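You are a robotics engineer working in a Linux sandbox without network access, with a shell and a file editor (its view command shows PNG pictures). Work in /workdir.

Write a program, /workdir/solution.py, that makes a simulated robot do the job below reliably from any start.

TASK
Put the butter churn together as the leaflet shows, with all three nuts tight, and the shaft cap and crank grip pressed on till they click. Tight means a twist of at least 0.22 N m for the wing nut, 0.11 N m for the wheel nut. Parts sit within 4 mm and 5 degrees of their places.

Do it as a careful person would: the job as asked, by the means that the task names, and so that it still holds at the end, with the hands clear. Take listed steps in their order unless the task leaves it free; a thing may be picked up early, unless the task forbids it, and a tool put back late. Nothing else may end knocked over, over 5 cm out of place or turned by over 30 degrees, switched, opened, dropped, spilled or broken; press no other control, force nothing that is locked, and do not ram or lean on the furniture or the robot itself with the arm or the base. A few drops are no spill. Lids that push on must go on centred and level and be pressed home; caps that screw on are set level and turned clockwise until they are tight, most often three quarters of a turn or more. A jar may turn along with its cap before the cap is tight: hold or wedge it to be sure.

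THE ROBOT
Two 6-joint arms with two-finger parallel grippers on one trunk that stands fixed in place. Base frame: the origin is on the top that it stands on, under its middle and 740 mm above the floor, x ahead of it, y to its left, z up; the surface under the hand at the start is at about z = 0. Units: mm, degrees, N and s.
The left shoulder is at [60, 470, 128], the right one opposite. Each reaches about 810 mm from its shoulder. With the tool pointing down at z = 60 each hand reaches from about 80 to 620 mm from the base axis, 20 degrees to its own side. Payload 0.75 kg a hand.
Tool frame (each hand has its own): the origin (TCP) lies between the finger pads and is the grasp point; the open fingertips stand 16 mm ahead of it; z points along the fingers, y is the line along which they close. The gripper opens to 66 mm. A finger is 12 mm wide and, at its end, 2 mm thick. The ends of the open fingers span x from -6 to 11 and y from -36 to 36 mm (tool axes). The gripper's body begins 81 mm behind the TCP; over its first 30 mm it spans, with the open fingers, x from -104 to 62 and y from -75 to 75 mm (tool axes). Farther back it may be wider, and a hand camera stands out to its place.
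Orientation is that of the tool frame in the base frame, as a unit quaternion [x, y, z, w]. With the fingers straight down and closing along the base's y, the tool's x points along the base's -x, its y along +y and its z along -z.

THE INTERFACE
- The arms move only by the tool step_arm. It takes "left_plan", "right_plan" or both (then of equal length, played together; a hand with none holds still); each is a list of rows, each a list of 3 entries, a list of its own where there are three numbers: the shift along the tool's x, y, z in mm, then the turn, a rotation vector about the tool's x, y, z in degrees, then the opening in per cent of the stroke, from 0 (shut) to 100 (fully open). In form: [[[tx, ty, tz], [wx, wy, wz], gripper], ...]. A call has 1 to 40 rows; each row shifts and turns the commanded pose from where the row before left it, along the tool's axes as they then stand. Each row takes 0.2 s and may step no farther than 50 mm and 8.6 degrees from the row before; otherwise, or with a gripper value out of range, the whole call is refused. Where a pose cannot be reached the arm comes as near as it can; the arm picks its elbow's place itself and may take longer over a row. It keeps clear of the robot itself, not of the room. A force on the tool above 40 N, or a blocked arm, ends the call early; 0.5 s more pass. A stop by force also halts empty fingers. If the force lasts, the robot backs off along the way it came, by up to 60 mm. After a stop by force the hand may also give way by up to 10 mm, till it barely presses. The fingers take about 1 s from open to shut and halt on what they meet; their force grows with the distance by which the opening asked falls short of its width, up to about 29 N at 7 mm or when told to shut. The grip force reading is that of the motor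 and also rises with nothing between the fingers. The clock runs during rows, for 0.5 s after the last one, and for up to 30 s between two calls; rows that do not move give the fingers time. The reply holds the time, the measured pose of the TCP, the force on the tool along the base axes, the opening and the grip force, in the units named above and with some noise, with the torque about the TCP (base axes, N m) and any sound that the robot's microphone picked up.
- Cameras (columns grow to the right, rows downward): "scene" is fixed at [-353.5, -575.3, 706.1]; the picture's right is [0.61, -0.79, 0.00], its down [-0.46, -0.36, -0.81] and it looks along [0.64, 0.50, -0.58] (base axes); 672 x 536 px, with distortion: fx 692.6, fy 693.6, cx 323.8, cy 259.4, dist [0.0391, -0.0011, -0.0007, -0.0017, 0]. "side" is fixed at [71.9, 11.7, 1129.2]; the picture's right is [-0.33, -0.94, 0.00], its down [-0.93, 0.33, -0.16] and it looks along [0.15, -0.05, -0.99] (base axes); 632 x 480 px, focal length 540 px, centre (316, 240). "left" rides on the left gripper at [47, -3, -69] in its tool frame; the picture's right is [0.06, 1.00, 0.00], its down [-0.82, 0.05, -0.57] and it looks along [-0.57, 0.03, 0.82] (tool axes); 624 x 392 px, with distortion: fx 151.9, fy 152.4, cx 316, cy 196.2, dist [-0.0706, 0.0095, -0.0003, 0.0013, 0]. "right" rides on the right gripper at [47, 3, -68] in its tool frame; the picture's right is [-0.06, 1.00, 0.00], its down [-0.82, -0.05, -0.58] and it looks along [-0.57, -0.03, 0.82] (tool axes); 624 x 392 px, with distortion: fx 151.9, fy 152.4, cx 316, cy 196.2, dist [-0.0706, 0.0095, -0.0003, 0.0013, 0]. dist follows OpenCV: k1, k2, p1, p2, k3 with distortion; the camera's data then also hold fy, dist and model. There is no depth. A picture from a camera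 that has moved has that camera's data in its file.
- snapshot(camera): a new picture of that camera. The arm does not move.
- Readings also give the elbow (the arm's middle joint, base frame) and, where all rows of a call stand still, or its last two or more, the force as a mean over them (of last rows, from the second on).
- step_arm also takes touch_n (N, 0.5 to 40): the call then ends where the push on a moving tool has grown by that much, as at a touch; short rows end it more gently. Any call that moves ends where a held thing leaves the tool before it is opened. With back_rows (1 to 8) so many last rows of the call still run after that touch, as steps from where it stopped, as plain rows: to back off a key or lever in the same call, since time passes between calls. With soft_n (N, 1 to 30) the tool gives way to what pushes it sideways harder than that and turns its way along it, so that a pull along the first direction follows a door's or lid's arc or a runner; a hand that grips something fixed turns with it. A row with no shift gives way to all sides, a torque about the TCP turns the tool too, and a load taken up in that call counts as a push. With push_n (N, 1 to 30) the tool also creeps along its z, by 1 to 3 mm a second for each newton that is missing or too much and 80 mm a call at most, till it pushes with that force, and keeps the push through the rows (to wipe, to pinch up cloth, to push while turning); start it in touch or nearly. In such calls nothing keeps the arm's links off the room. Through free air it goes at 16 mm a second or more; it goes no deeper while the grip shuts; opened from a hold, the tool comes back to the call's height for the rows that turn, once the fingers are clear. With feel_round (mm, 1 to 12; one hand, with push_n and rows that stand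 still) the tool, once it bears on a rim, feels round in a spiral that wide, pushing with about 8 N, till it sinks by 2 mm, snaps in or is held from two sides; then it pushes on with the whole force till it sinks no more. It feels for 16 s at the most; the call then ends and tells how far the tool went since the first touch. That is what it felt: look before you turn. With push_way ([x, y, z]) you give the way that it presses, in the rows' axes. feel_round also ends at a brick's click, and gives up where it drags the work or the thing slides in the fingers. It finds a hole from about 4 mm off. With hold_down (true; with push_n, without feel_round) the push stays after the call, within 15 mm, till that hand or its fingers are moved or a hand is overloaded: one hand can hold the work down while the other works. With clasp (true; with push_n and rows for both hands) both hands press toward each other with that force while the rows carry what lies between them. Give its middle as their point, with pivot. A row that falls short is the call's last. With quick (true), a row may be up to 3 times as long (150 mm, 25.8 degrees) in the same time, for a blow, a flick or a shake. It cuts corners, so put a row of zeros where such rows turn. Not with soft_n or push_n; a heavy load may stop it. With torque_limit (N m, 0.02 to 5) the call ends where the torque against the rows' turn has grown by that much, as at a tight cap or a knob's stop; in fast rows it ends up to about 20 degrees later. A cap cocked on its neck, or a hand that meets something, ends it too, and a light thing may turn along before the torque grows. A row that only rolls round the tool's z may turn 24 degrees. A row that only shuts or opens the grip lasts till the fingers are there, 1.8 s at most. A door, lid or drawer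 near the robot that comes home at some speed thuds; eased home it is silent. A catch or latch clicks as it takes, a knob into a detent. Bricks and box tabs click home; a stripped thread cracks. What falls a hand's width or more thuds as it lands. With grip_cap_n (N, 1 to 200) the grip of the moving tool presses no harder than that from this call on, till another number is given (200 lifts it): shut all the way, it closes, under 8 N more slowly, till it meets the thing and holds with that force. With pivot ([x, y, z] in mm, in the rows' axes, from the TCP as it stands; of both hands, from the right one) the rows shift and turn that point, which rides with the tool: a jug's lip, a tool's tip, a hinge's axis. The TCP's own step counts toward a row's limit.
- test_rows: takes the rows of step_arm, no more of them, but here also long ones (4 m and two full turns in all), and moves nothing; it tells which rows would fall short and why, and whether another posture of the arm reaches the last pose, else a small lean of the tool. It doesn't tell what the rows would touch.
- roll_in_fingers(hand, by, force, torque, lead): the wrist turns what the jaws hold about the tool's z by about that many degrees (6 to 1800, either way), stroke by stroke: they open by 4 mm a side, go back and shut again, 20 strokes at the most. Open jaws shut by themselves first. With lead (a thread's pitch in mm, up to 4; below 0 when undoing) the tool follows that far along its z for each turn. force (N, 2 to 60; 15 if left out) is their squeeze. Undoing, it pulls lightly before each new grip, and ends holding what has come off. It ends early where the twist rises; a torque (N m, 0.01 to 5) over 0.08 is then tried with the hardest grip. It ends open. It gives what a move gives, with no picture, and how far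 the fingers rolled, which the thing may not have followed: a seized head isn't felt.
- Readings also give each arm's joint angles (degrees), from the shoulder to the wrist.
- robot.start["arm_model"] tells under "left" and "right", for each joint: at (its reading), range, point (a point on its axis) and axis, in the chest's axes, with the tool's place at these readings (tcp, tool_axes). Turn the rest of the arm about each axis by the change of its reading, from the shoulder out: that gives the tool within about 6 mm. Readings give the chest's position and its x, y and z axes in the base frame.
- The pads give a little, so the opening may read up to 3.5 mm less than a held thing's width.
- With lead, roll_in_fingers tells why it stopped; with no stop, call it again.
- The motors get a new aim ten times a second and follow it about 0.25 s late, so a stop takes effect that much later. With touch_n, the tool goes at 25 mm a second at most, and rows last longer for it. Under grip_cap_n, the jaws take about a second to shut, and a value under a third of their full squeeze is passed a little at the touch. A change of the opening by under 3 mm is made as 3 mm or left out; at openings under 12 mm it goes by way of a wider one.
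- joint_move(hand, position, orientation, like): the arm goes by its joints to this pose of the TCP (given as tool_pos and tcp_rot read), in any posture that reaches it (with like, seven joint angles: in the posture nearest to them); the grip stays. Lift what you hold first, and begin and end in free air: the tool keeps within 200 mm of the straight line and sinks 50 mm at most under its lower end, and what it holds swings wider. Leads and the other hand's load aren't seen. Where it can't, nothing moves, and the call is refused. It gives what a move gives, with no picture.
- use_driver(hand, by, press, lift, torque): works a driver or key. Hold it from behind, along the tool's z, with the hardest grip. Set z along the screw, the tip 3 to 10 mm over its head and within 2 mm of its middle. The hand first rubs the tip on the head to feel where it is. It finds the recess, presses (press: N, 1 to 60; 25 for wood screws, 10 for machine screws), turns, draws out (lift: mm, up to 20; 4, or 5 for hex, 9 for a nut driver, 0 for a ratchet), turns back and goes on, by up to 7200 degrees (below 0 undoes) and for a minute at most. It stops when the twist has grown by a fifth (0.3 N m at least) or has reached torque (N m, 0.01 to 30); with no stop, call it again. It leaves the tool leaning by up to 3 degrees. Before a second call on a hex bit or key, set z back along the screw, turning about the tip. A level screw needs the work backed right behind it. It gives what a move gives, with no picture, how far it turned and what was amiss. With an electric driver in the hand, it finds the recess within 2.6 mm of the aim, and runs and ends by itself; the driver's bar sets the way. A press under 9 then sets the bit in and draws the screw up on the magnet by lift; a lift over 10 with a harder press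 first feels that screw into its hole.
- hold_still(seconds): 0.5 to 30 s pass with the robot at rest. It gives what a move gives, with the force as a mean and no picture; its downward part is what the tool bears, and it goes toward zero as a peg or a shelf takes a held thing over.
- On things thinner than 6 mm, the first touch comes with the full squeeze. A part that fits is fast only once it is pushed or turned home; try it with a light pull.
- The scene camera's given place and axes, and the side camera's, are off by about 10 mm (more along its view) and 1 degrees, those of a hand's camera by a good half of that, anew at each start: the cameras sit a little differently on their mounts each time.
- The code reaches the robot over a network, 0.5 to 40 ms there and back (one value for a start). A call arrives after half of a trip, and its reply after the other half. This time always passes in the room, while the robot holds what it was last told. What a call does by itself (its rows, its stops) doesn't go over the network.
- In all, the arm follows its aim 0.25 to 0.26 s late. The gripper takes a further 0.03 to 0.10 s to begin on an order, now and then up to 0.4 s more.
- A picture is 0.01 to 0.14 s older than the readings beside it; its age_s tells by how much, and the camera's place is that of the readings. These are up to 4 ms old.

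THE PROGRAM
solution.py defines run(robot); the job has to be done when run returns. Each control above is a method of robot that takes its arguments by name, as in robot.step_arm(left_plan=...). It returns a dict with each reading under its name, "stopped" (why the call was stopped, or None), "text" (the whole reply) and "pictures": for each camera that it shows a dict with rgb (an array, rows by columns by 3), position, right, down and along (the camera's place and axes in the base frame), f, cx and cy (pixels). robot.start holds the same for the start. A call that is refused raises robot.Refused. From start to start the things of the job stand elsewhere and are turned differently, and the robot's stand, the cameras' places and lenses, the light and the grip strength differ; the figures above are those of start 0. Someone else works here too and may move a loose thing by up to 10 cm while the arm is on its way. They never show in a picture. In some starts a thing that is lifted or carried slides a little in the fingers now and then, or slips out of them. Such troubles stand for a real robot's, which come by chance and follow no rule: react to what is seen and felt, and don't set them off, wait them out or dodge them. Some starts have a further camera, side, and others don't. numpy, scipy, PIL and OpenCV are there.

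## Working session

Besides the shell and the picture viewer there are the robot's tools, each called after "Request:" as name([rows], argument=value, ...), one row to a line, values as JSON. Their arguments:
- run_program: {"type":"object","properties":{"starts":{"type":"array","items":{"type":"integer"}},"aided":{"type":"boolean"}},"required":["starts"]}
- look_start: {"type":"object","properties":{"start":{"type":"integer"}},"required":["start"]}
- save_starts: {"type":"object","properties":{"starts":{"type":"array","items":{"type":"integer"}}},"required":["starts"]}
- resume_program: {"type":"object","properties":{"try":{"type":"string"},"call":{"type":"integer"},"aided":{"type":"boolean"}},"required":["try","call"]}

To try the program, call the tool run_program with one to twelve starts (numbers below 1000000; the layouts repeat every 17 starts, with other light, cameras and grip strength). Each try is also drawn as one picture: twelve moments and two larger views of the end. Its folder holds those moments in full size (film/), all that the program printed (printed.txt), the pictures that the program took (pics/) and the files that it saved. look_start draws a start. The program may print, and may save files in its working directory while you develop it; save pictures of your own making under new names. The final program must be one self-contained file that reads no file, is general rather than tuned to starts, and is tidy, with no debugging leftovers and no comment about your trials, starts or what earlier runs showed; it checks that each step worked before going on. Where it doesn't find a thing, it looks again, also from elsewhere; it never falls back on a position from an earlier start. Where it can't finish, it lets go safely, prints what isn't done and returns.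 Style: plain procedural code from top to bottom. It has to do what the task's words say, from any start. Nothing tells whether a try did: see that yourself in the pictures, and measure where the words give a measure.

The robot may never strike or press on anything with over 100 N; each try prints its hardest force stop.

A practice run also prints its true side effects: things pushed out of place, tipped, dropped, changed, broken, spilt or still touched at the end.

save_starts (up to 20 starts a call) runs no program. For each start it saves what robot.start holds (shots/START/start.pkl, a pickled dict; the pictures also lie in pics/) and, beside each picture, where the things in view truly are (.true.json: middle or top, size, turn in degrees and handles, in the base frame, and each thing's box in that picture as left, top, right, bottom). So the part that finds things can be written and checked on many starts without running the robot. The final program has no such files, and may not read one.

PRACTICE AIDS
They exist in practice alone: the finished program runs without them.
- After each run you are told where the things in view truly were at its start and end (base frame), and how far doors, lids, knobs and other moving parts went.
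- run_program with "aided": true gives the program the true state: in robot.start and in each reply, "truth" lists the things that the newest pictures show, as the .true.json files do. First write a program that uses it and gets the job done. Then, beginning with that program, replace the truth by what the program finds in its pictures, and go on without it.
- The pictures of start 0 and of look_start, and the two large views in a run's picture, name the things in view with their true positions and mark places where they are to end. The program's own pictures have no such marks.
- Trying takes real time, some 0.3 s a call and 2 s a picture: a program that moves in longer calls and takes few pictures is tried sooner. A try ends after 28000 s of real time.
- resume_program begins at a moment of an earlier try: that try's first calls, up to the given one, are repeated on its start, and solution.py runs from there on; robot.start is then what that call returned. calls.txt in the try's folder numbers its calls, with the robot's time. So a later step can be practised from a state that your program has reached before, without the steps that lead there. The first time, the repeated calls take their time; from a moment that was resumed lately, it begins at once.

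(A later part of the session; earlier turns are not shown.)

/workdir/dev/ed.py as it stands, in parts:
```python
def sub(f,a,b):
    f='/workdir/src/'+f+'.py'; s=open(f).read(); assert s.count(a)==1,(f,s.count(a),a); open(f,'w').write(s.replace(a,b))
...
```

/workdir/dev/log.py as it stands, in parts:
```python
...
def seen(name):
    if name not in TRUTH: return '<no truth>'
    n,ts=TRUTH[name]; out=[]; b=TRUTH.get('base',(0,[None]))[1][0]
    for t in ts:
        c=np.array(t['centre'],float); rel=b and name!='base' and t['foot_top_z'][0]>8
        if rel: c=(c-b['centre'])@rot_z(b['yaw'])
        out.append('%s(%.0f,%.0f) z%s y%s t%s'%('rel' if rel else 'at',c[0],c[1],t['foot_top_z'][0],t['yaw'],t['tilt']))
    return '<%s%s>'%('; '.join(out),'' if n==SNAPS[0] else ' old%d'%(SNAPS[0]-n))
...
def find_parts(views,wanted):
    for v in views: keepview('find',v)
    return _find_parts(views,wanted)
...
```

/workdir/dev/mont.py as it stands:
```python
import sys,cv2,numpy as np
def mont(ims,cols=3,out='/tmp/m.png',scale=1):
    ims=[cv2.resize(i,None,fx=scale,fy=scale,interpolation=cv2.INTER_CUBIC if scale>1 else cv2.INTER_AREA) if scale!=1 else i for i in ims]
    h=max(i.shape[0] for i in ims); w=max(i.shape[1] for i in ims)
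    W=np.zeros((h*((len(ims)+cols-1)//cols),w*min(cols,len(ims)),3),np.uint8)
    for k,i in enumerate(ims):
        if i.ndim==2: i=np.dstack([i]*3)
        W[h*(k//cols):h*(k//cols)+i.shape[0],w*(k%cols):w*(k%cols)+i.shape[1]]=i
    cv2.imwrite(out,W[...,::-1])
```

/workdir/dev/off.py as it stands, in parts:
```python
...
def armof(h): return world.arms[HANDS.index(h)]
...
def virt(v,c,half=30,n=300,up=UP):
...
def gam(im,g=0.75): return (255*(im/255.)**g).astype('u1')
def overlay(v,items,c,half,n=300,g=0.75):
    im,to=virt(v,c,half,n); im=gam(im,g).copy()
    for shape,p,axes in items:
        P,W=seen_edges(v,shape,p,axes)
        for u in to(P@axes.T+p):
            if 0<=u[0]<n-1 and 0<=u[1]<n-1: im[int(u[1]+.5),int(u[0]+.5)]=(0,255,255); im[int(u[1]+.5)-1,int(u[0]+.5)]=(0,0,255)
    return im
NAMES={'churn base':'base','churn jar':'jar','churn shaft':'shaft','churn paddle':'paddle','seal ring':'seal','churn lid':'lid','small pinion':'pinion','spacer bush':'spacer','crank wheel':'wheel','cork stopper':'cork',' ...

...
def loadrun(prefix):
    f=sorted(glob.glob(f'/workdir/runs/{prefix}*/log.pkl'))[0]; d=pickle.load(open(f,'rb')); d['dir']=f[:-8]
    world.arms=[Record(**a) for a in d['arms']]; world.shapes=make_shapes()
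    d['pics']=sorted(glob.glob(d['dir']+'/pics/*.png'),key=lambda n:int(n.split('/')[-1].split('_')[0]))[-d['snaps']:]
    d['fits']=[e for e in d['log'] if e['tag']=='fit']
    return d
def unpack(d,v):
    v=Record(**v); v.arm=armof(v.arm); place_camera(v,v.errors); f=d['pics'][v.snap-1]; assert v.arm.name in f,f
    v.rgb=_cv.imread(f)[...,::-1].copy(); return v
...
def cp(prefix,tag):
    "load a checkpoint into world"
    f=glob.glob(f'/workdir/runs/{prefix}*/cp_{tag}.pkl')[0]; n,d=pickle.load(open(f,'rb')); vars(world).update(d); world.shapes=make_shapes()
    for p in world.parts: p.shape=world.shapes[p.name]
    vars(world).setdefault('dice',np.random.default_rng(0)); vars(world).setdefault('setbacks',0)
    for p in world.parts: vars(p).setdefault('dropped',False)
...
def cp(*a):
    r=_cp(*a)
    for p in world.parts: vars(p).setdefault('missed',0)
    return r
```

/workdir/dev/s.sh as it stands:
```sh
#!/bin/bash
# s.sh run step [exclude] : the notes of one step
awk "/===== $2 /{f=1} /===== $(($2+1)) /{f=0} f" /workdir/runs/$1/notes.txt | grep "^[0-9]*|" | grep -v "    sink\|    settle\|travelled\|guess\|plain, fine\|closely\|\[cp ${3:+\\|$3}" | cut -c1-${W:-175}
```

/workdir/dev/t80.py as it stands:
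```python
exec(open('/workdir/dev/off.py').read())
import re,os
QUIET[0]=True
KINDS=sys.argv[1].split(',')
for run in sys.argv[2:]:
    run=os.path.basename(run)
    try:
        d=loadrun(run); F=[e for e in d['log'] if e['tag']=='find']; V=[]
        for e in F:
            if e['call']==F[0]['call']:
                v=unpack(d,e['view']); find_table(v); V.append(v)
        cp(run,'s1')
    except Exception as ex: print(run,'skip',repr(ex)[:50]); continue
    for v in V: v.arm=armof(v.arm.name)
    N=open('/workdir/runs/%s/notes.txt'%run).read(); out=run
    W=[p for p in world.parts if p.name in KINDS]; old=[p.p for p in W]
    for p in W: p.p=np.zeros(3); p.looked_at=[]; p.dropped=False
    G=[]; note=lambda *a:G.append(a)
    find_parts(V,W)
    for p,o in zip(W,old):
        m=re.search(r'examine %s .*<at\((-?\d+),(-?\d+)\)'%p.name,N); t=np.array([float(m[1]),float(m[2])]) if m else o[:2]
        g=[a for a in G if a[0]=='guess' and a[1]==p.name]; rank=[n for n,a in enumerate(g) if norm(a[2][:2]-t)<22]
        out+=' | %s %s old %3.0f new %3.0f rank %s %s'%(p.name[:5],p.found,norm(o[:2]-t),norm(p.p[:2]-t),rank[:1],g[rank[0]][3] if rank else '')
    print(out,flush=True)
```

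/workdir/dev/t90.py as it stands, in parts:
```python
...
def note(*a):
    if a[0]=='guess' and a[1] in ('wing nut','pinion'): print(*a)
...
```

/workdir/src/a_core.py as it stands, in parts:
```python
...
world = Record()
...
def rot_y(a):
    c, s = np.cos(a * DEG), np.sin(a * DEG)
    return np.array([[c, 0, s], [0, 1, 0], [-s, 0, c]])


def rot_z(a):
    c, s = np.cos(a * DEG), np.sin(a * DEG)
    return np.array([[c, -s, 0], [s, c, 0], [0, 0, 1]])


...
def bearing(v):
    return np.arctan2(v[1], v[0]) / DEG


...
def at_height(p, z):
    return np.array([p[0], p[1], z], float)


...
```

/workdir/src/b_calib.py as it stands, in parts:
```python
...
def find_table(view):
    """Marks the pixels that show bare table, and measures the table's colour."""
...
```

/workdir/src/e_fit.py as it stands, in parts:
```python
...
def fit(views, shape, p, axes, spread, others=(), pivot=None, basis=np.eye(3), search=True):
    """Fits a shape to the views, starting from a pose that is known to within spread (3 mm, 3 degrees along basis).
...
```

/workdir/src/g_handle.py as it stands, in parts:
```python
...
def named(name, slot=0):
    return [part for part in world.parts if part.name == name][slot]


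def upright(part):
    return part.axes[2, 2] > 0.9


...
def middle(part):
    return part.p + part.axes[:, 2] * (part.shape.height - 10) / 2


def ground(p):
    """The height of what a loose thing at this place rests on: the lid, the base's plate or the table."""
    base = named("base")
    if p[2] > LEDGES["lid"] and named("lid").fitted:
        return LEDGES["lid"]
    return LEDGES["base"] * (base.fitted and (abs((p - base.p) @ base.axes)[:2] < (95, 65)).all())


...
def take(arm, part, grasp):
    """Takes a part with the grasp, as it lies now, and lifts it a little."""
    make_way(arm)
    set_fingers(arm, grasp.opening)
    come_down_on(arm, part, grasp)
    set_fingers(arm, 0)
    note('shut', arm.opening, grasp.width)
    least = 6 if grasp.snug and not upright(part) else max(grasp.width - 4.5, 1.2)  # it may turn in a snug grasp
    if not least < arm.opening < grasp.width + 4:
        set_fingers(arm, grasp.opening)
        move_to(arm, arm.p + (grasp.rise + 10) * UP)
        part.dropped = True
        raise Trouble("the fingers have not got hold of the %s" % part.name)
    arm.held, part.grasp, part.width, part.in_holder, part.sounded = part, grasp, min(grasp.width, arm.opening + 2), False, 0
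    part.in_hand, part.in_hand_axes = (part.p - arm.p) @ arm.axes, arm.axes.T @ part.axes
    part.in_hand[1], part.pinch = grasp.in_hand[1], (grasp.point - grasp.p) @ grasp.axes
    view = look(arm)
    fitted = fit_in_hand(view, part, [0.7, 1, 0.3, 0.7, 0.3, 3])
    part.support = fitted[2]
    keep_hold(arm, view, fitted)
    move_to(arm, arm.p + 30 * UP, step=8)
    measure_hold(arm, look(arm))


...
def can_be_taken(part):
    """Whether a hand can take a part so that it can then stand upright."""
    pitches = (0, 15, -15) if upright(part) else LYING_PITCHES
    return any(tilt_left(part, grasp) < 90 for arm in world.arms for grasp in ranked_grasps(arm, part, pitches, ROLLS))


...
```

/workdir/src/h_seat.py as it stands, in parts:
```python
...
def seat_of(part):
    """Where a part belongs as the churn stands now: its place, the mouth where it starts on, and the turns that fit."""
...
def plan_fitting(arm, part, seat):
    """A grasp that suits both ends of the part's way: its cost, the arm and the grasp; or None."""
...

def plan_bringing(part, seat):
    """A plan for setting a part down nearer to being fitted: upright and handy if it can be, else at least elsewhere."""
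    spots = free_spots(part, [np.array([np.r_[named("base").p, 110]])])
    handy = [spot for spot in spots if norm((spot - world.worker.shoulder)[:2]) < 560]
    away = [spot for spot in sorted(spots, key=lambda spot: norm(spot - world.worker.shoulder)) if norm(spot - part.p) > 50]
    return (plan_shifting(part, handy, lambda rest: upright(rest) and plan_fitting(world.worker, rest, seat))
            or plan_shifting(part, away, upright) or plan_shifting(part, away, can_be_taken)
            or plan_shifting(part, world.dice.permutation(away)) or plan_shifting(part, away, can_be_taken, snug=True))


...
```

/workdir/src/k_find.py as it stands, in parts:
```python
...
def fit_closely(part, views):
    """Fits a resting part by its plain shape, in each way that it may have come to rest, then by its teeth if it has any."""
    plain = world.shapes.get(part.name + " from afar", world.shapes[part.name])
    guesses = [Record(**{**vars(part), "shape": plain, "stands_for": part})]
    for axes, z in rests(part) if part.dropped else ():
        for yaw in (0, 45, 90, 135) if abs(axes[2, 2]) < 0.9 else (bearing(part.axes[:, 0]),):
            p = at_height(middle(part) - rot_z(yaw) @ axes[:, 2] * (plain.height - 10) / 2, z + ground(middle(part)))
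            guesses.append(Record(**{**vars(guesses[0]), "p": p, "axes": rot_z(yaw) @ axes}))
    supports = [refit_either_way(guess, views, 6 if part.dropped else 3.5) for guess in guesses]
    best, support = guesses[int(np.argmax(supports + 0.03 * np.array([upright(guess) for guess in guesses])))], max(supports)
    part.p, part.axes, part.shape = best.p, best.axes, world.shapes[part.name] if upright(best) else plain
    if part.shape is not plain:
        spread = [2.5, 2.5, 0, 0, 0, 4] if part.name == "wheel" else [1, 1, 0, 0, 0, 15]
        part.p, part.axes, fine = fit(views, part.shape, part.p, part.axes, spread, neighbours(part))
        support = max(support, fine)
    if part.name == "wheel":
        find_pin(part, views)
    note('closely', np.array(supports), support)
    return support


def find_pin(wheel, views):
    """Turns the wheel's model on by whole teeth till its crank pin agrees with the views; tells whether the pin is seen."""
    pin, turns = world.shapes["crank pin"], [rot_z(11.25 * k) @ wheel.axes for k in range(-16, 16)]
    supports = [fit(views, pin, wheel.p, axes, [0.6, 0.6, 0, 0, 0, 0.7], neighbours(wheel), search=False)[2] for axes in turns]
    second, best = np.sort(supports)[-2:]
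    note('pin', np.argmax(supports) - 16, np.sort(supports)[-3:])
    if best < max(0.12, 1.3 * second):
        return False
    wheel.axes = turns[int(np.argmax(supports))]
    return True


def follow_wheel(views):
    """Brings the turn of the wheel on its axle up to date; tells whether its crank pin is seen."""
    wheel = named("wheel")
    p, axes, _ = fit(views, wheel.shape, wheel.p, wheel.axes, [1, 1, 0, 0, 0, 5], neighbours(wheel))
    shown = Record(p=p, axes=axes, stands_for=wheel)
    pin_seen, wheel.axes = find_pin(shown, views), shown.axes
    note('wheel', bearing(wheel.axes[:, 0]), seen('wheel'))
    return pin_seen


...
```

```bash
cd /workdir; cat dev/ed.py; python3 - <<'E'
exec(open('dev/ed.py').read())
sub('src/k_find.py','''    """Brings the turn of the wheel on its axle up to date; tells whether its crank pin is seen."""''','''    """Brings the turn of the wheel on its axle up to date."""''')
sub('src/k_find.py','''    pin_seen, wheel.axes = find_pin(shown, views), shown.axes
    note('wheel', bearing(wheel.axes[:, 0]), seen('wheel'))
    return pin_seen
''','''    find_pin(shown, views)
    wheel.axes = shown.axes
    note('wheel', bearing(wheel.axes[:, 0]), seen('wheel'))
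''')
sub('src/k_find.py','''agrees with the views; tells whether the pin is seen."""''','''agrees with the views, if they show the pin."""''')
sub('src/k_find.py','''    if best < max(0.12, 1.3 * second):
        return False
    wheel.axes = turns[int(np.argmax(supports))]
    return True
''','''    if best > max(0.12, 1.3 * second):
        wheel.axes = turns[int(np.argmax(supports))]
''')
E
grep -n "find_pin\|follow_wheel" src/*.py; for r in 057_start160 057_start156 054_start128 055_start145; do echo == $r; ls runs/$r | head -30 | tr '\n' ' '; grep -n "SLIP\|TROUBLE\|=====" runs/$r/notes.txt | tail -12; done
```

```text
def sub(f,a,b):
    f='/workdir/src/'+f+'.py'; s=open(f).read(); assert s.count(a)==1,(f,s.count(a),a); open(f,'w').write(s.replace(a,b))
def setdef(f,name,text):
    "replace a top-level def"
    import re
    f='/workdir/src/'+f+'.py'; s=open(f).read()
    m=re.search(r'^def %s\(.*?(?=^\S|\Z)'%name,s,re.S|re.M) ; assert m,(f,name)
    m2=re.compile(r'^def %s\(.*?\n(?=\n\n\S|\n*\Z)'%name,re.S|re.M).search(s); assert m2
    open(f,'w').write(s[:m2.start()]+(text.strip('\n')+'\n' if text else '')+(s[m2.end():] if text else s[m2.end():].lstrip('\n')))
src/h_seat.py:218:            follow_wheel([view])
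src/k_find.py:349:        find_pin(part, views)
src/k_find.py:354:def find_pin(wheel, views):
src/k_find.py:366:def follow_wheel(views):
src/k_find.py:371:    pin_seen, wheel.axes = find_pin(shown, views), shown.axes
src/m_steps.py:73:        follow_wheel(views + look_round(arm, wheel.p + 20 * UP, 100, (68, 78), (0,)))
== 057_start160
calls.txt cp_s1.pkl cp_s10.pkl cp_s11.pkl cp_s12.pkl cp_s13.pkl cp_s14.pkl cp_s15.pkl cp_s16.pkl cp_s17.pkl cp_s2.pkl cp_s3.pkl cp_s4.pkl cp_s5.pkl cp_s6.pkl cp_s7.pkl cp_s8.pkl cp_s9.pkl film film.png log.pkl notes.txt pics printed.txt solution.py 1192:1789|393 TROUBLE the grip does not sit in its place
1286:1918|421 TROUBLE the grip does not sit in its place
1370:2040|478 TROUBLE the grip cannot be made out
1476:2101|506 TROUBLE the grip cannot be made out
1583:2162|534 TROUBLE the grip cannot be made out
1689:2224|562 TROUBLE the grip cannot be made out
1797:2292|590 TROUBLE the grip cannot be made out
1906:2355|618 TROUBLE the grip cannot be made out
2009:2419|646 TROUBLE the grip cannot be made out
2087:2472|667 TROUBLE the grip is not where it was
2097:2490|674 TROUBLE the grip is not where it was
2106:2506|681 TROUBLE the grip is not where it was
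== 057_start156
calls.txt cp_s1.pkl cp_s10.pkl cp_s11.pkl cp_s12.pkl cp_s2.pkl cp_s3.pkl cp_s4.pkl cp_s5.pkl cp_s6.pkl cp_s7.pkl cp_s8.pkl cp_s9.pkl film film.png log.pkl notes.txt pics printed.txt solution.py 720:1067|221 TROUBLE the pinion has slipped out of the fingers
728:1225|292 TROUBLE the pinion is not to be found
845:1479|409 TROUBLE the pinion cannot be made out
937:1540|436 TROUBLE the pinion cannot be made out
1007:1599|461 TROUBLE the pinion cannot be made out
1075:1657|486 TROUBLE the pinion cannot be made out
1143:1718|511 TROUBLE the pinion cannot be made out
1248:1781|538 TROUBLE the pinion cannot be made out
1321:1840|563 TROUBLE the pinion cannot be made out
1410:1901|590 TROUBLE the pinion cannot be made out
1487:1960|617 TROUBLE the pinion cannot be made out
1575:2021|642 TROUBLE the pinion cannot be made out
== 054_start128
calls.txt cp_s1.pkl cp_s2.pkl cp_s3.pkl cp_s4.pkl cp_s5.pkl cp_s6.pkl cp_s7.pkl cp_s8.pkl film film.png log.pkl notes.txt pics printed.txt solution.py 195:265|81 ===== 3 the shaft clock 457 cpu 43
240:321|91 ===== 4 the paddle clock 557 cpu 47
294:383|101 ===== 5 the paddle clock 646 cpu 50
340:437|111 ===== 6 the seal clock 724 cpu 53
354:456|117 SLIP seal 0.0 [326.72 372.94  95.38] base [297.7   91.21   0.  ] <rel(-308,124) z29.0 y132.0 t0>
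355:456|117 TROUBLE the seal has slipped out of the fingers
390:516|136 ===== 7 the lid clock 865 cpu 62
455:588|147 ===== 8 the wing nut clock 982 cpu 65
522:682|169 SLIP wing nut 0.0 [269.27  62.61 202.02] base [297.3   90.83   0.  ] <rel(-161,-101) z30.0 y166.0 t0; at(511,-425) z0.0 y8.0 t90>
523:682|169 TROUBLE the wing nut has slipped out of the fingers
530:836|240 TROUBLE the wing nut is not to be found
577:995|313 TROUBLE the wing nut is not to be found
== 055_start145
calls.txt film film.png pics printed.txt solution.py Traceback (most recent call last):
  File "<stdin>", line 2, in <module>
  File "<string>", line 2, in sub
FileNotFoundError: [Errno 2] No such file or directory: '/workdir/src/src/k_find.py.py'
grep: runs/055_start145/notes.txt: No such file or directory
```

```bash
cd /workdir; python3 - <<'E'
exec(open('dev/ed.py').read())
sub('k_find','''    """Brings the turn of the wheel on its axle up to date; tells whether its crank pin is seen."""''','''    """Brings the turn of the wheel on its axle up to date."""''')
sub('k_find','''    pin_seen, wheel.axes = find_pin(shown, views), shown.axes
    note('wheel', bearing(wheel.axes[:, 0]), seen('wheel'))
    return pin_seen
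''','''    find_pin(shown, views)
    wheel.axes = shown.axes
    note('wheel', bearing(wheel.axes[:, 0]), seen('wheel'))
''')
sub('k_find','''agrees with the views; tells whether the pin is seen."""''','''agrees with the views, if they show the pin."""''')
sub('k_find','''    if best < max(0.12, 1.3 * second):
        return False
    wheel.axes = turns[int(np.argmax(supports))]
    return True
''','''    if best > max(0.12, 1.3 * second):
        wheel.axes = turns[int(np.argmax(supports))]
''')
E
cat >> dev/log.py <<'E'
_restore3=restore
def restore(robot):
    _restore3(robot)
    for p in world.parts:
        if hasattr(p,'grasp'): vars(p.grasp).setdefault('ground',0)
E
cat > dev/t104.py <<'E'
exec(open('/workdir/dev/off.py').read())
run,step,name,slot=sys.argv[1],sys.argv[2],sys.argv[3],int(sys.argv[4])
d=loadrun(run); F=[e for e in d['log'] if e['tag']=='find']
calls=sorted(set(e['call'] for e in F)); print(calls)
for c in [calls[int(k)] for k in sys.argv[5].split(',')]:
    V=[unpack(d,e['view']) for e in F if e['call']==c]
    for v in V: find_table(v)
    cp(run,step)
    for v in V: v.arm=armof(v.arm.name)
    part=named(name,slot); part.dropped=True; part.found=False
    part.p=at_height(named('base').p,200)
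    t=time.time(); find_parts(V,[part]); print('call',c,len(V),'->',part.found,part.p,part.axes[:,2],'rel',(middle(part)-named('base').p)@named('base').axes,'%.1fs'%(time.time()-t))
E
W=200 dev/s.sh 057_start160 17 | grep -n "SLIP\|seated\|examine" | head -8;  python3 dev/t104.py 057_start160 s17 grip 0 1,2
```

```text
2:1674|375 examine grip 2 [162.27 -45.94   7.5 ] [-0.38  0.92  0.07] 112.36 0.76 <at(152,-25) z-2.0 y-67.0 t86>
12:1711|383 examine grip 2 [181.39 -40.48   0.  ] [0. 0. 1.] 180.0 0.95 <at(181,-42) z0.0 y2.0 t0>
38:1789|393 seated? grip home [4.97 4.11 0.07] 0.14 high [ 1.42 -3.81  6.15] 0.16 tilt 0.2 <at(415,-36) z-6.0 y8.0 t85>
41:1795|396 seated? grip home [ 4.1   3.94 -0.25] 0.14 high [ 0.8  -3.01  4.87] 0.16 tilt 0.5 <at(415,-36) z-6.0 y8.0 t85>
42:1813|404 examine grip 2 [412.58 -11.21   7.5 ] [ 0.16 -0.98  0.07] -80.73 0.87 <at(415,-36) z-6.0 y8.0 t85>
53:1854|412 examine grip 2 [221.17 -59.67   0.  ] [0. 0. 1.] 180.0 0.94 <at(220,-61) z0.0 y-119.0 t0>
73:1918|421 seated? grip home [-3.67 -4.1  -0.04] 0.10 high [ 0.88 -3.65  5.67] 0.13 tilt 0.5 <rel(-45,-8) z132.0 y-69.0 t86>
76:1924|424 seated? grip home [4.31 3.09 0.14] 0.10 high [0.32 4.19 4.64] 0.16 tilt 3.2 <rel(-45,-8) z132.0 y-69.0 t86>
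[88, 565, 606, 933, 1809, 1938, 2002, 2020, 2036, 2061, 2078, 2095, 2121, 2139, 2158, 2184, 2201, 2220, 2246, 2264, 2287, 2314, 2334, 2351, 2378, 2394, 2411, 2442, 2462]
   guess grip [161.4  -42.18   0.  ] 0.63 0.12 4
   guess grip [163.07 -46.29   7.5 ] 0.59 0.83 4
   guess grip [149.91  -8.45   0.  ] 0.49 0.25 4
   guess grip [162.92 -45.91   7.5 ] 0.34 0.82 4
   guess grip [168.23 -67.16   7.5 ] 0.31 0.27 4
   guess grip [354.79   5.2    0.  ] 0.11 0.02 1
   guess grip [287.5 115.  139. ] 0.09 0.00 0
   guess grip [154.47 -44.01   7.5 ] 0.09 0.13 4
   guess grip [-342.56  223.18    0.  ] 0.07 -0.05 2
   guess grip [139.07 -11.59   7.5 ] 0.07 0.17 4
   guess grip [334.77  20.06  10.  ] -0.01 0.09 1
   guess grip [280.    76.06 146.5 ] -0.08 0.00 0
   guess grip [292.58 145.93 146.5 ] -0.08 0.46 1
   guess grip [298.98 190.16 139.  ] -0.09 0.09 1
   guess grip [286.07 115.44 146.5 ] -0.09 0.14 1
call 565 6 -> True [163.07 -46.29   7.5 ] [-0.39  0.92  0.07] rel [-79.23 220.56   9.17] 6.6s
   guess grip [149.3   -8.46   0.  ] 0.59 0.26 4
   guess grip [161.27 -42.25   0.  ] 0.57 0.13 4
   guess grip [163.08 -46.24   7.5 ] 0.57 0.82 4
   guess grip [162.39 -44.46   7.5 ] 0.33 0.78 4
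   guess grip [167.92 -68.04   7.5 ] 0.30 0.27 4
   guess grip [349.2   10.72   0.  ] 0.15 0.13 1
   guess grip [285. 115. 139.] 0.11 0.00 0
   guess grip [138.57  -9.44   7.5 ] 0.08 0.16 4
   guess grip [238.01 -34.97   0.  ] 0.08 0.07 4
   guess grip [154.62 -44.43   7.5 ] 0.07 0.14 4
   guess grip [337.3   21.42  10.  ] 0.00 0.11 1
   guess grip [280.    76.06 146.5 ] -0.07 0.00 0
   guess grip [296.97 143.23 146.5 ] -0.07 0.00 0
   guess grip [286.46 109.15 146.5 ] -0.08 0.19 1
call 606 6 -> True [163.08 -46.24   7.5 ] [-0.39  0.92  0.07] rel [-79.19 220.59   9.17] 5.9s
```

```bash
cd /workdir; python3 dev/t104.py 057_start160 s17 grip 0 5,6 | grep -v "0\.[01][0-9] [0-9]$"; echo; grep -n "SLIP" runs/054_start128/notes.txt; grep -n "wing nut" runs/054_start128/printed.txt | head; python3 dev/t104.py 054_start128 s8 "wing nut" 0 -4,-3,-2,-1 | grep -v "0\.[012][0-9] [0-9]$"
```

```text
[88, 565, 606, 933, 1809, 1938, 2002, 2020, 2036, 2061, 2078, 2095, 2121, 2139, 2158, 2184, 2201, 2220, 2246, 2264, 2287, 2314, 2334, 2351, 2378, 2394, 2411, 2442, 2462]
   guess grip [372.19  87.3  139.  ] 0.42 0.22 3
   guess grip [379.21  96.14 146.5 ] 0.31 0.55 3
call 1938 6 -> True [379.21  96.14 146.5 ] [-0.91 -0.41  0.07] rel [-44.83  -8.48 148.17] 8.6s
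   guess grip [372.07 105.87 139.  ] 0.62 0.31 1
   guess grip [384.12 182.33  10.  ] 0.44 0.23 6
   guess grip [339.24  72.86 146.5 ] 0.36 0.46 1
   guess grip [269.53 690.69   7.5 ] 0.27 0.41 2
   guess grip [231.37 680.75   7.5 ] 0.26 0.52 1
   guess grip [395.01 140.05  10.  ] 0.17 0.28 6
   guess grip [338.39 679.02   7.5 ] 0.17 0.36 2
   guess grip [292.01 682.91   0.  ] 0.16 0.21 2
   guess grip [381.73 693.47   7.5 ] 0.10 0.31 3
call 2002 30 -> True [339.24  72.86 146.5 ] [0.82 0.57 0.07] rel [-45.08  -9.96 148.17] 11.5s

354:456|117 SLIP seal 0.0 [326.72 372.94  95.38] base [297.7   91.21   0.  ] <rel(-308,124) z29.0 y132.0 t0>
522:682|169 SLIP wing nut 0.0 [269.27  62.61 202.02] base [297.3   90.83   0.  ] <rel(-161,-101) z30.0 y166.0 t0; at(511,-425) z0.0 y8.0 t90>
3:dropped on purpose: wing nut
4:Trying again: the wing nut has slipped out of the fingers
5:Trying again: the wing nut is not to be found
6:FAILED 8 the wing nut Missing('the wing nut is not to be found')
[88, 476, 703, 767, 836, 857, 925, 995]
   guess wing nut [256.34  70.81 139.  ] 0.51 0.58 4
call 836 32 -> True [256.34  70.81 139.  ] [0. 0. 1.] rel [ -8.35  44.82 144.65] 10.3s
   guess wing nut [256.42  71.69 139.  ] 0.62 0.43 3
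   guess wing nut [286.06 304.54  12.65] 0.24 0.37 1
   guess wing nut [286.47 300.11   7.79] 0.20 0.47 1
call 857 6 -> True [256.42  71.69 139.  ] [0. 0. 1.] rel [ -7.53  44.5  144.65] 8.4s
   guess wing nut [256.38  71.   139.  ] 0.64 0.49 4
call 925 30 -> True [256.38  71.   139.  ] [0. 0. 1.] rel [ -8.18  44.72 144.65] 10.2s
   guess wing nut [256.19  70.88 139.  ] 0.52 0.55 4
call 995 32 -> True [256.19  70.88 139.  ] [0. 0. 1.] rel [ -8.25  44.94 144.65] 10.5s
```

```bash
cd /workdir; grep -n "SLIP" runs/057_start156/notes.txt; grep "examine pinion" runs/057_start156/notes.txt | head -4; python3 dev/t104.py 057_start156 s12 pinion 0 1,2,3 | grep -v "0\.[01][0-9] [0-9]$"
```

```text
719:1067|221 SLIP pinion 0.0 [ 477.44 -291.91  115.18] base [282.79  86.03   0.  ] <rel(-482,351) z27.0 y93.0 t1>
1049|215 examine pinion 2 [ 399.22 -498.19    0.  ] [0. 0. 1.] -14.43 0.42 <at(395,-498) z0.0 y93.0 t0>
1314|333 examine pinion 2 [ 455.41 -346.65   16.  ] [ 0. -0. -1.] 0.02 0.41 <rel(-482,351) z27.0 y93.0 t1 old112>
1396|371 examine pinion 2 [ 455.38 -347.57   16.  ] [-0. -0. -1.] -50.09 0.39 <rel(-482,351) z27.0 y93.0 t1 old150>
1479|409 examine pinion 2 [734.57 654.58  12.8 ] [1.   0.04 0.  ] 2.29 0.21 <rel(-482,351) z27.0 y93.0 t1 old188>
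[88, 1091, 1155, 1225, 1245, 1310, 1326, 1392, 1408, 1473, 1499, 1516, 1535, 1561, 1575, 1595, 1619, 1638, 1653, 1679, 1697, 1713, 1737, 1756, 1776, 1801, 1815, 1834, 1858, 1876, 1895, 1920, 1937, 1956, 1983, 2002, 2021]
   guess pinion [ 458.02 -342.04   16.9 ] 0.55 0.41 2
   guess pinion [ 458.53 -338.66    0.  ] 0.53 0.46 2
   guess pinion [ 460.91 -340.51   16.  ] 0.53 0.49 2
call 1091 6 -> True [ 460.91 -340.51   16.  ] [ 0. -0. -1.] rel [-418.46  196.35    8.  ] 7.3s
   guess pinion [ 451.64 -340.5    12.8 ] 0.69 0.28 3
   guess pinion [ 450.75 -337.83   16.9 ] 0.69 0.46 3
   guess pinion [ 460.83 -344.61    0.  ] 0.66 0.47 3
   guess pinion [ 457.7  -341.21   16.  ] 0.66 0.41 3
   guess pinion [325.21  27.5  151.8 ] 0.13 0.21 4
   guess pinion [329.92  30.32 155.9 ] 0.07 0.20 4
   guess pinion [237.09 134.19 139.  ] 0.06 0.28 4
   guess pinion [236.55 132.   155.  ] 0.06 0.23 4
   guess pinion [334.7   42.84 155.9 ] 0.06 0.32 2
   guess pinion [334.02  44.24 139.  ] 0.04 0.27 2
call 1155 30 -> True [ 460.83 -344.61    0.  ] [0. 0. 1.] rel [-421.15  199.45    8.  ] 13.0s
   guess pinion [ 453.34 -340.53   16.9 ] 0.70 0.44 6
   guess pinion [ 465.47 -342.39   12.8 ] 0.69 0.29 6
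   guess pinion [ 458.23 -341.01    0.  ] 0.69 0.49 6
   guess pinion [ 457.58 -340.79   16.  ] 0.69 0.47 6
   guess pinion [207.28 121.92 151.8 ] 0.11 0.27 2
   guess pinion [334.    30.37 155.  ] 0.08 0.23 4
   guess pinion [263.59  51.99 155.9 ] 0.05 0.33 3
   guess pinion [262.75  51.34 139.  ] 0.03 0.41 3
   guess pinion [263.98  49.67 155.  ] 0.03 0.37 3
   guess pinion [222.96 135.41 139.  ] 0.01 0.26 2
   guess pinion [226.82 132.61 155.  ] 0.01 0.33 2
call 1225 32 -> True [ 458.23 -341.01    0.  ] [0. 0. 1.] rel [-416.8   198.53    8.  ] 14.8s
```

```bash
cd /workdir; cat > dev/t105.py <<'E'
exec(open('/workdir/dev/off.py').read())
def state(run,step,name,slot,p,zaxis):
    d=loadrun(run); cp(run,step); part=named(name,slot); part.dropped=True; part.found=True
    for q in world.parts: vars(q).setdefault('in_holder',False)
    return d,part
def report(part):
    t=time.time(); seat=seat_of(part)
    print(part.name,'ground',ground(middle(part)),'can be taken',can_be_taken(part))
    plans=[plan for arm in world.arms for plan in [upright(part) and plan_fitting(arm,part,seat)] if plan]
    print(' direct',[(round(c),a.name,g.pitch) for c,a,g in plans])
    pl=plan_bringing(part,seat)
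    print(' bringing',pl and (pl[0].name,pl[1].pitch,pl[1].roll,pl[1].snug,pl[1].width,pl[2],pl[3][:,2]),'%.1fs'%(time.time()-t))
d,part=state('057_start160','s17','grip',0,0,0)
part.p=np.array([379.21,96.14,146.5]); part.axes=rot_z(bearing([-0.91,-0.41]))@rot_y(86); report(part)
d,part=state('054_start128','s8','wing nut',0,0,0)
part.p=np.array([256.34,70.81,139.]); part.axes=np.eye(3); 
for yaw in (0,45,90,135): part.axes=rot_z(yaw); report(part)
d,part=state('057_start156','s12','pinion',0,0,0)
for e in d['fits']:
    if e['call']==1314 or e['call']==1396:
        V=[unpack(d,v) for v in e['views']]
        for v in V: v.arm=armof(v.arm.name)
        last=V
        if e['call']==1314: first=V
for V in (first,last):
    part.p=np.array([458.23,-341.01,0.]); part.axes=np.eye(3); part.shape=world.shapes['pinion']
    s=fit_closely(part,V); print(part.p,part.axes[:,2],s)
    nut=named('wheel nut'); nut.dropped=True; print('nut',nut.p,fit_closely(nut,V),nut.p,nut.axes[:,2])
    report(part)
E
python3 dev/t105.py
```

```text
grip ground 139 can be taken False
 direct []
 bringing ('left', 0, 0, True, np.float64(53.10045678969612), array([300. , 460. ,   7.5]), array([ 0.25, -0.97,  0.07])) 0.8s
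wing nut ground 139 can be taken True
 direct [(32, 'left', 0)]
 bringing ('left', 0, 0, False, 15.6, array([120., 160.,   0.]), array([0., 0., 1.])) 0.3s
wing nut ground 139 can be taken True
 direct [(33, 'left', 0)]
 bringing ('left', 0, 0, False, 15.6, array([120., 160.,   0.]), array([0., 0., 1.])) 0.3s
wing nut ground 139 can be taken True
 direct [(31, 'left', 0)]
 bringing ('left', 0, 0, False, 15.6, array([120., 160.,   0.]), array([0., 0., 1.])) 0.3s
wing nut ground 139 can be taken True
 direct [(30, 'left', 0)]
 bringing ('left', 0, 0, False, 15.6, array([120., 160.,   0.]), array([0., 0., 1.])) 0.2s
   closely [0.33 0.33 0.23 0.25 0.28 0.27 0.36 0.29 0.34 0.34 0.4 ] 0.39944419672974346
[ 455.39 -346.54   16.  ] [-0. -0. -1.] 0.39944419672974346
   closely [0.22 0.22 0.2  0.18 0.24 0.19 0.24 0.22 0.23 0.24 0.26] 0.2592182768603164
nut [ 451.04 -333.01    0.  ] 0.2592182768603164 [ 455.41 -344.71   21.5 ] [ 0. -0. -1.]
pinion ground 0 can be taken True
 direct []
 bringing ('right', -39, 0, False, 26.5, array([140.  , 220.  ,  14.54]), array([ 0.64,  0.76, -0.09])) 37.5s
   closely [0.28 0.28 0.24 0.24 0.22 0.28 0.29 0.23 0.29 0.29 0.32] 0.31843308760056793
[ 455.48 -347.26   16.  ] [-0. -0. -1.] 0.31843308760056793
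   closely [0.19 0.3  0.23 0.23 0.23 0.19 0.26 0.26 0.25 0.24 0.19] 0.29992614547348134
nut [ 455.41 -344.71   21.5 ] 0.29992614547348134 [ 454.29 -348.4     0.  ] [0. 0. 1.]
pinion ground 0 can be taken True
 direct []
 bringing ('right', -39, 0, False, 26.5, array([140.  , 220.  ,  14.54]), array([ 0.64,  0.76, -0.09])) 37.4s
```

```bash
cd /workdir; cat > dev/t106.py <<'E'
exec(open('/workdir/dev/off.py').read())
d=loadrun('057_start156'); cp('057_start156','s12'); part=named('pinion'); part.dropped=True
S={}
for e in d['fits']:
    if e['call'] in(1314,1396): S[e['call']]=e['views']
ims=[]
for c,vs in S.items():
    V=[unpack(d,v) for v in vs]
    for v in V: v.arm=armof(v.arm.name)
    plain=world.shapes['pinion from afar']
    for shape in (plain,world.shapes['pinion']):
      best=[]
      for yaw in range(0,360,30):
        A=rot_z(yaw)@rot_y(135); p=at_height(np.array([455,-343,0])-A[:,2]*8,16.9)
        r=fit(V,shape,p,A,[4,4,1,5,5,8],(),p+A[:,2]*8); best.append((r[2],yaw,r))
      best.sort(key=lambda b:-b[0]); s,yaw,r=best[0]; print(c,s,yaw,r[0],r[1][:,2])
      for v in V: ims.append(overlay(v,[(shape,r[0],r[1])],np.array([455,-341,10.]),32,300))
    for v in V: ims.append(gam(virt(v,np.array([455,-341,10.]),32,300)[0]))
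cv2.imwrite('/tmp/m.png',np.vstack([np.hstack(ims[:6]),np.hstack(ims[6:])])[...,::-1])
E
python3 dev/t106.py
```

```text
1314 0.2970954631765668 0 [ 452.4  -345.86   17.25] [ 0.7   0.   -0.71]
1314 0.2351729506638869 0 [ 454.54 -340.     17.4 ] [ 0.66 -0.07 -0.75]
1396 0.3024451046610936 330 [ 452.53 -346.24   17.33] [ 0.62 -0.29 -0.73]
1396 0.22741119573110707 0 [ 454.69 -340.43   16.59] [ 0.7  -0.14 -0.7 ]
```

View /tmp/m.png

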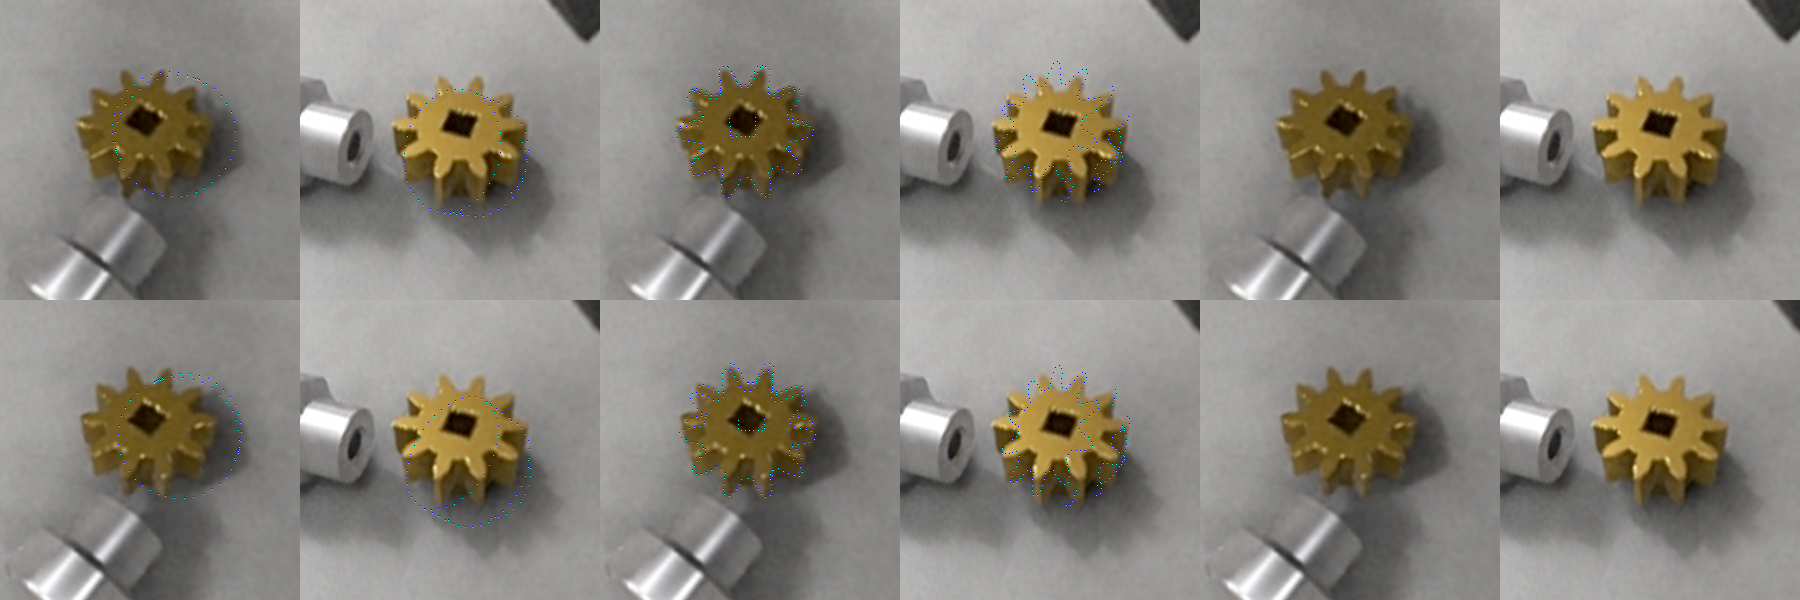

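```bash
cd /workdir; cat > dev/t106.py <<'E'
exec(open('/workdir/dev/off.py').read())
d=loadrun('057_start156'); cp('057_start156','s12'); part=named('pinion'); part.dropped=True
S={}
for e in d['fits']:
    if e['call'] in(1314,1396): S[e['call']]=e['views']
ims=[]
for c,vs in S.items():
    V=[unpack(d,v) for v in vs]
    for v in V: v.arm=armof(v.arm.name)
    plain=world.shapes['pinion from afar']
    for shape in (plain,world.shapes['pinion']):
      best=[]
      for tilt,z in ((180,16),(160,18),(135,17)):
       for yaw in range(0,360,45):
        for spin in (0,12,24) if shape is not plain else (0,):
         A=rot_z(yaw)@rot_y(tilt)@rot_z(spin); p=at_height(np.array([455,-343,0])-A[:,2]*8,z)
         r=fit(V,shape,p,A,[4,4,1,6,6,6],(),p+A[:,2]*8); best.append((r[2],(yaw,tilt),r))
      best.sort(key=lambda b:-b[0]); s,yaw,r=best[0]; print(c,s,yaw,r[0],r[1][:,2],[(round(b[0],2),b[1]) for b in best[:5]])
      for v in V: ims.append(overlay(v,[(shape,r[0],r[1])],np.array([455,-341,10.]),32,300))
cv2.imwrite('/tmp/m.png',np.vstack([np.hstack(ims[:4]),np.hstack(ims[4:])])[...,::-1])
E
python3 dev/t106.py; grep -i "pinion" runs/057_start156/*.txt | grep -v notes | head -5; grep "pinion.*<at\|pinion.*t1[0-9][0-9]" runs/057_start156/notes.txt | tail -3
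```

```text
1314 0.3476849236656113 (45, 160) [ 454.06 -348.24   17.88] [ 0.25  0.27 -0.93] [(0.35, (45, 160)), (0.34, (90, 160)), (0.32, (135, 180)), (0.32, (315, 180)), (0.32, (45, 180))]
1314 0.5094809475677703 (135, 180) [ 457.75 -340.36   16.76] [ 0.01 -0.01 -1.  ] [(0.51, (135, 180)), (0.51, (270, 180)), (0.51, (90, 160)), (0.51, (270, 180)), (0.51, (135, 160))]
1396 0.3387003241430849 (90, 160) [ 454.7  -349.6    18.17] [ 0.02  0.37 -0.93] [(0.34, (90, 160)), (0.34, (45, 160)), (0.33, (315, 160)), (0.3, (0, 160)), (0.29, (45, 180))]
1396 0.5148463778541108 (135, 160) [ 457.46 -340.96   17.88] [-0.01  0.02 -1.  ] [(0.51, (135, 160)), (0.51, (225, 180)), (0.51, (180, 180)), (0.51, (90, 160)), (0.51, (225, 180))]
runs/057_start156/printed.txt:Trying again: the pinion has slipped out of the fingers
runs/057_start156/printed.txt:Trying again: the pinion is not to be found
runs/057_start156/printed.txt:Trying again: the pinion cannot be made out
runs/057_start156/printed.txt:Trying again: the pinion cannot be made out
runs/057_start156/printed.txt:Trying again: the pinion cannot be made out
1049|215 examine pinion 2 [ 399.22 -498.19    0.  ] [0. 0. 1.] -14.43 0.42 <at(395,-498) z0.0 y93.0 t0>
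```

View /tmp/m.png

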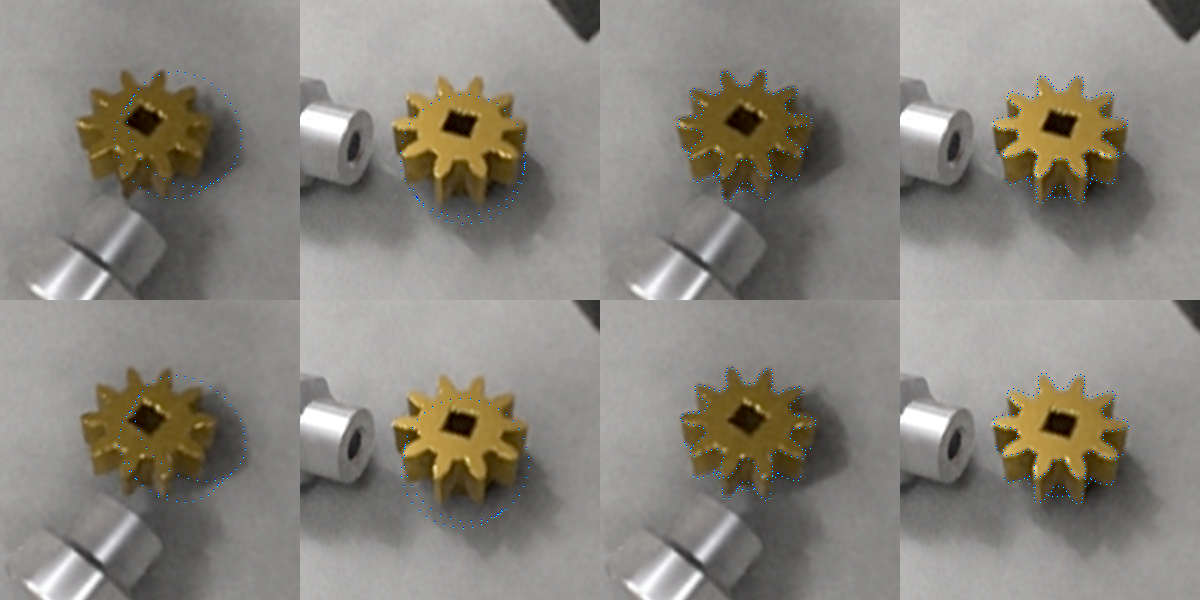

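```bash
cd /workdir; python3 - <<'E'
exec(open('dev/ed.py').read())
sub('k_find','''    plain = world.shapes.get(part.name + " from afar", world.shapes[part.name])
    guesses = [Record''','''    exact = world.shapes[part.name]
    plain = exact if part.dropped and part.name == "pinion" else world.shapes.get(part.name + " from afar", exact)
    guesses = [Record''')
sub('k_find','''best.p, best.axes, world.shapes[part.name] if upright(best) else plain''','''best.p, best.axes, exact if upright(best) else plain''')
E
python3 dev/t105.py | tail -14
```

```text
   closely [0.22 0.22 0.2  0.2  0.19 0.18 0.26 0.2  0.19 0.18 0.55] 0.5519551938838728
[ 457.98 -340.09   16.  ] [-0. -0. -1.] 0.5519551938838728
   closely [0.2  0.2  0.22 0.27 0.23 0.21 0.26 0.24 0.25 0.26 0.29] 0.2900119158439355
nut [ 451.04 -333.01    0.  ] 0.2900119158439355 [ 455.38 -344.82   21.5 ] [-0. -0. -1.]
pinion ground 0 can be taken True
 direct []
 bringing ('right', -39, 0, False, 26.5, array([140.  , 220.  ,  14.54]), array([ 0.48,  0.87, -0.09])) 38.1s
   closely [0.21 0.21 0.18 0.17 0.22 0.18 0.23 0.23 0.19 0.17 0.43] 0.43239456235856505
[ 457.97 -340.01   16.  ] [-0. -0. -1.] 0.43239456235856505
   closely [0.27 0.3  0.21 0.22 0.23 0.19 0.21 0.24 0.25 0.25 0.27] 0.29760109479682045
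nut [ 455.38 -344.82   21.5 ] 0.29760109479682045 [ 454.13 -348.08    0.  ] [0. 0. 1.]
pinion ground 0 can be taken True
 direct []
 bringing ('right', -39, 0, False, 26.5, array([140.  , 220.  ,  14.54]), array([ 0.48,  0.87, -0.09])) 39.3s
```

```bash
cd /workdir; K="base,lid,seal,wheel,jar,paddle,cork,holder,grip,pinion,wing nut,spacer,cap,wheel nut"; (python3 dev/t80.py "$K" runs/057_start15[234] > /tmp/a.txt 2>&1 & python3 dev/t80.py "$K" runs/057_start16[234] > /tmp/b.txt 2>&1; wait); cat /tmp/a.txt /tmp/b.txt | sed 's/ rank \[[0-9]*\] [-0-9. ]*//g; s/True //g'
```

```text
057_start152 | base old   5 new   5| lid old   9 new   9| seal old   3 new   3| wheel old   8 new   8| jar old   4 new   4| paddl old  93 new  93| paddl old  76 new  76| cork old   5 new   5| holde old   0 new   0| grip old  26 new  26| pinio old   7 new   7| wing  old 262 new 262| wing  old  18 new  18| space old   6 new   6| cap old   4 new   4| wheel old   6 new   6
057_start153 | base old   4 new   4| lid old   9 new   9| seal old   2 new   2| wheel old   3 new   3| jar old   6 new   6| paddl old 262 new 262| paddl old   7 new   7| cork old   6 new   6| holde old   0 new   0| grip old  29 new  29| pinio old  10 new  10| wing  old  15 new  15| wing  old 558 new 558| space old   8 new   8| cap old   2 new   2| wheel old   8 new   8
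057_start154 | base old   6 new   6| lid old   7 new   7| seal old   7 new   7| wheel old  10 new  10| jar old   5 new   5| paddl old   8 new   8| paddl old 337 new 337| cork old   5 new   5| holde old   0 new   0| grip old  23 new  23| pinio old   8 new   8| wing  old  12 new  12| wing  old 250 new 250| space old  11 new  11| cap old   7 new   7| wheel old  11 new  11
057_start162 | base old   1 new   1| lid old   4 new   4| seal old   1 new   1| wheel old 150 new 150| jar old   2 new   2| paddl old   0 new   0| paddl old 165 new 165| cork old   1 new   1| holde old   0 new   0| grip old  24 new  24| pinio old   2 new   2| wing  old  10 new  10| wing  old 392 new 392| space old   0 new   0| cap old   1 new   1| wheel old   2 new   2
057_start163 | base old   3 new   3| lid old   7 new   7| seal old   2 new   2| wheel old   5 new   5| jar old   1 new   1| paddl old 200 new 200| paddl old   3 new   3| cork old   3 new   3| holde old   0 new   0| grip old  26 new  26| pinio old   4 new   4| wing  old   6 new   6| wing  old 224 new 224| space old   4 new   4| cap old   3 new   3| wheel old   3 new   3
057_start164 | base old   3 new   3| lid old   1 new   1| seal old   1 new   1| wheel old   3 new   3| jar old   3 new   3| paddl old 156 new 156| paddl old   1 new   1| cork old   2 new   2| holde old   0 new   0| grip old  25 new  25| pinio old   3 new   3| wing  old  12 new  12| wing  old 554 new 554| space old   4 new   4| cap old   2 new   2| wheel old   2 new   2
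```

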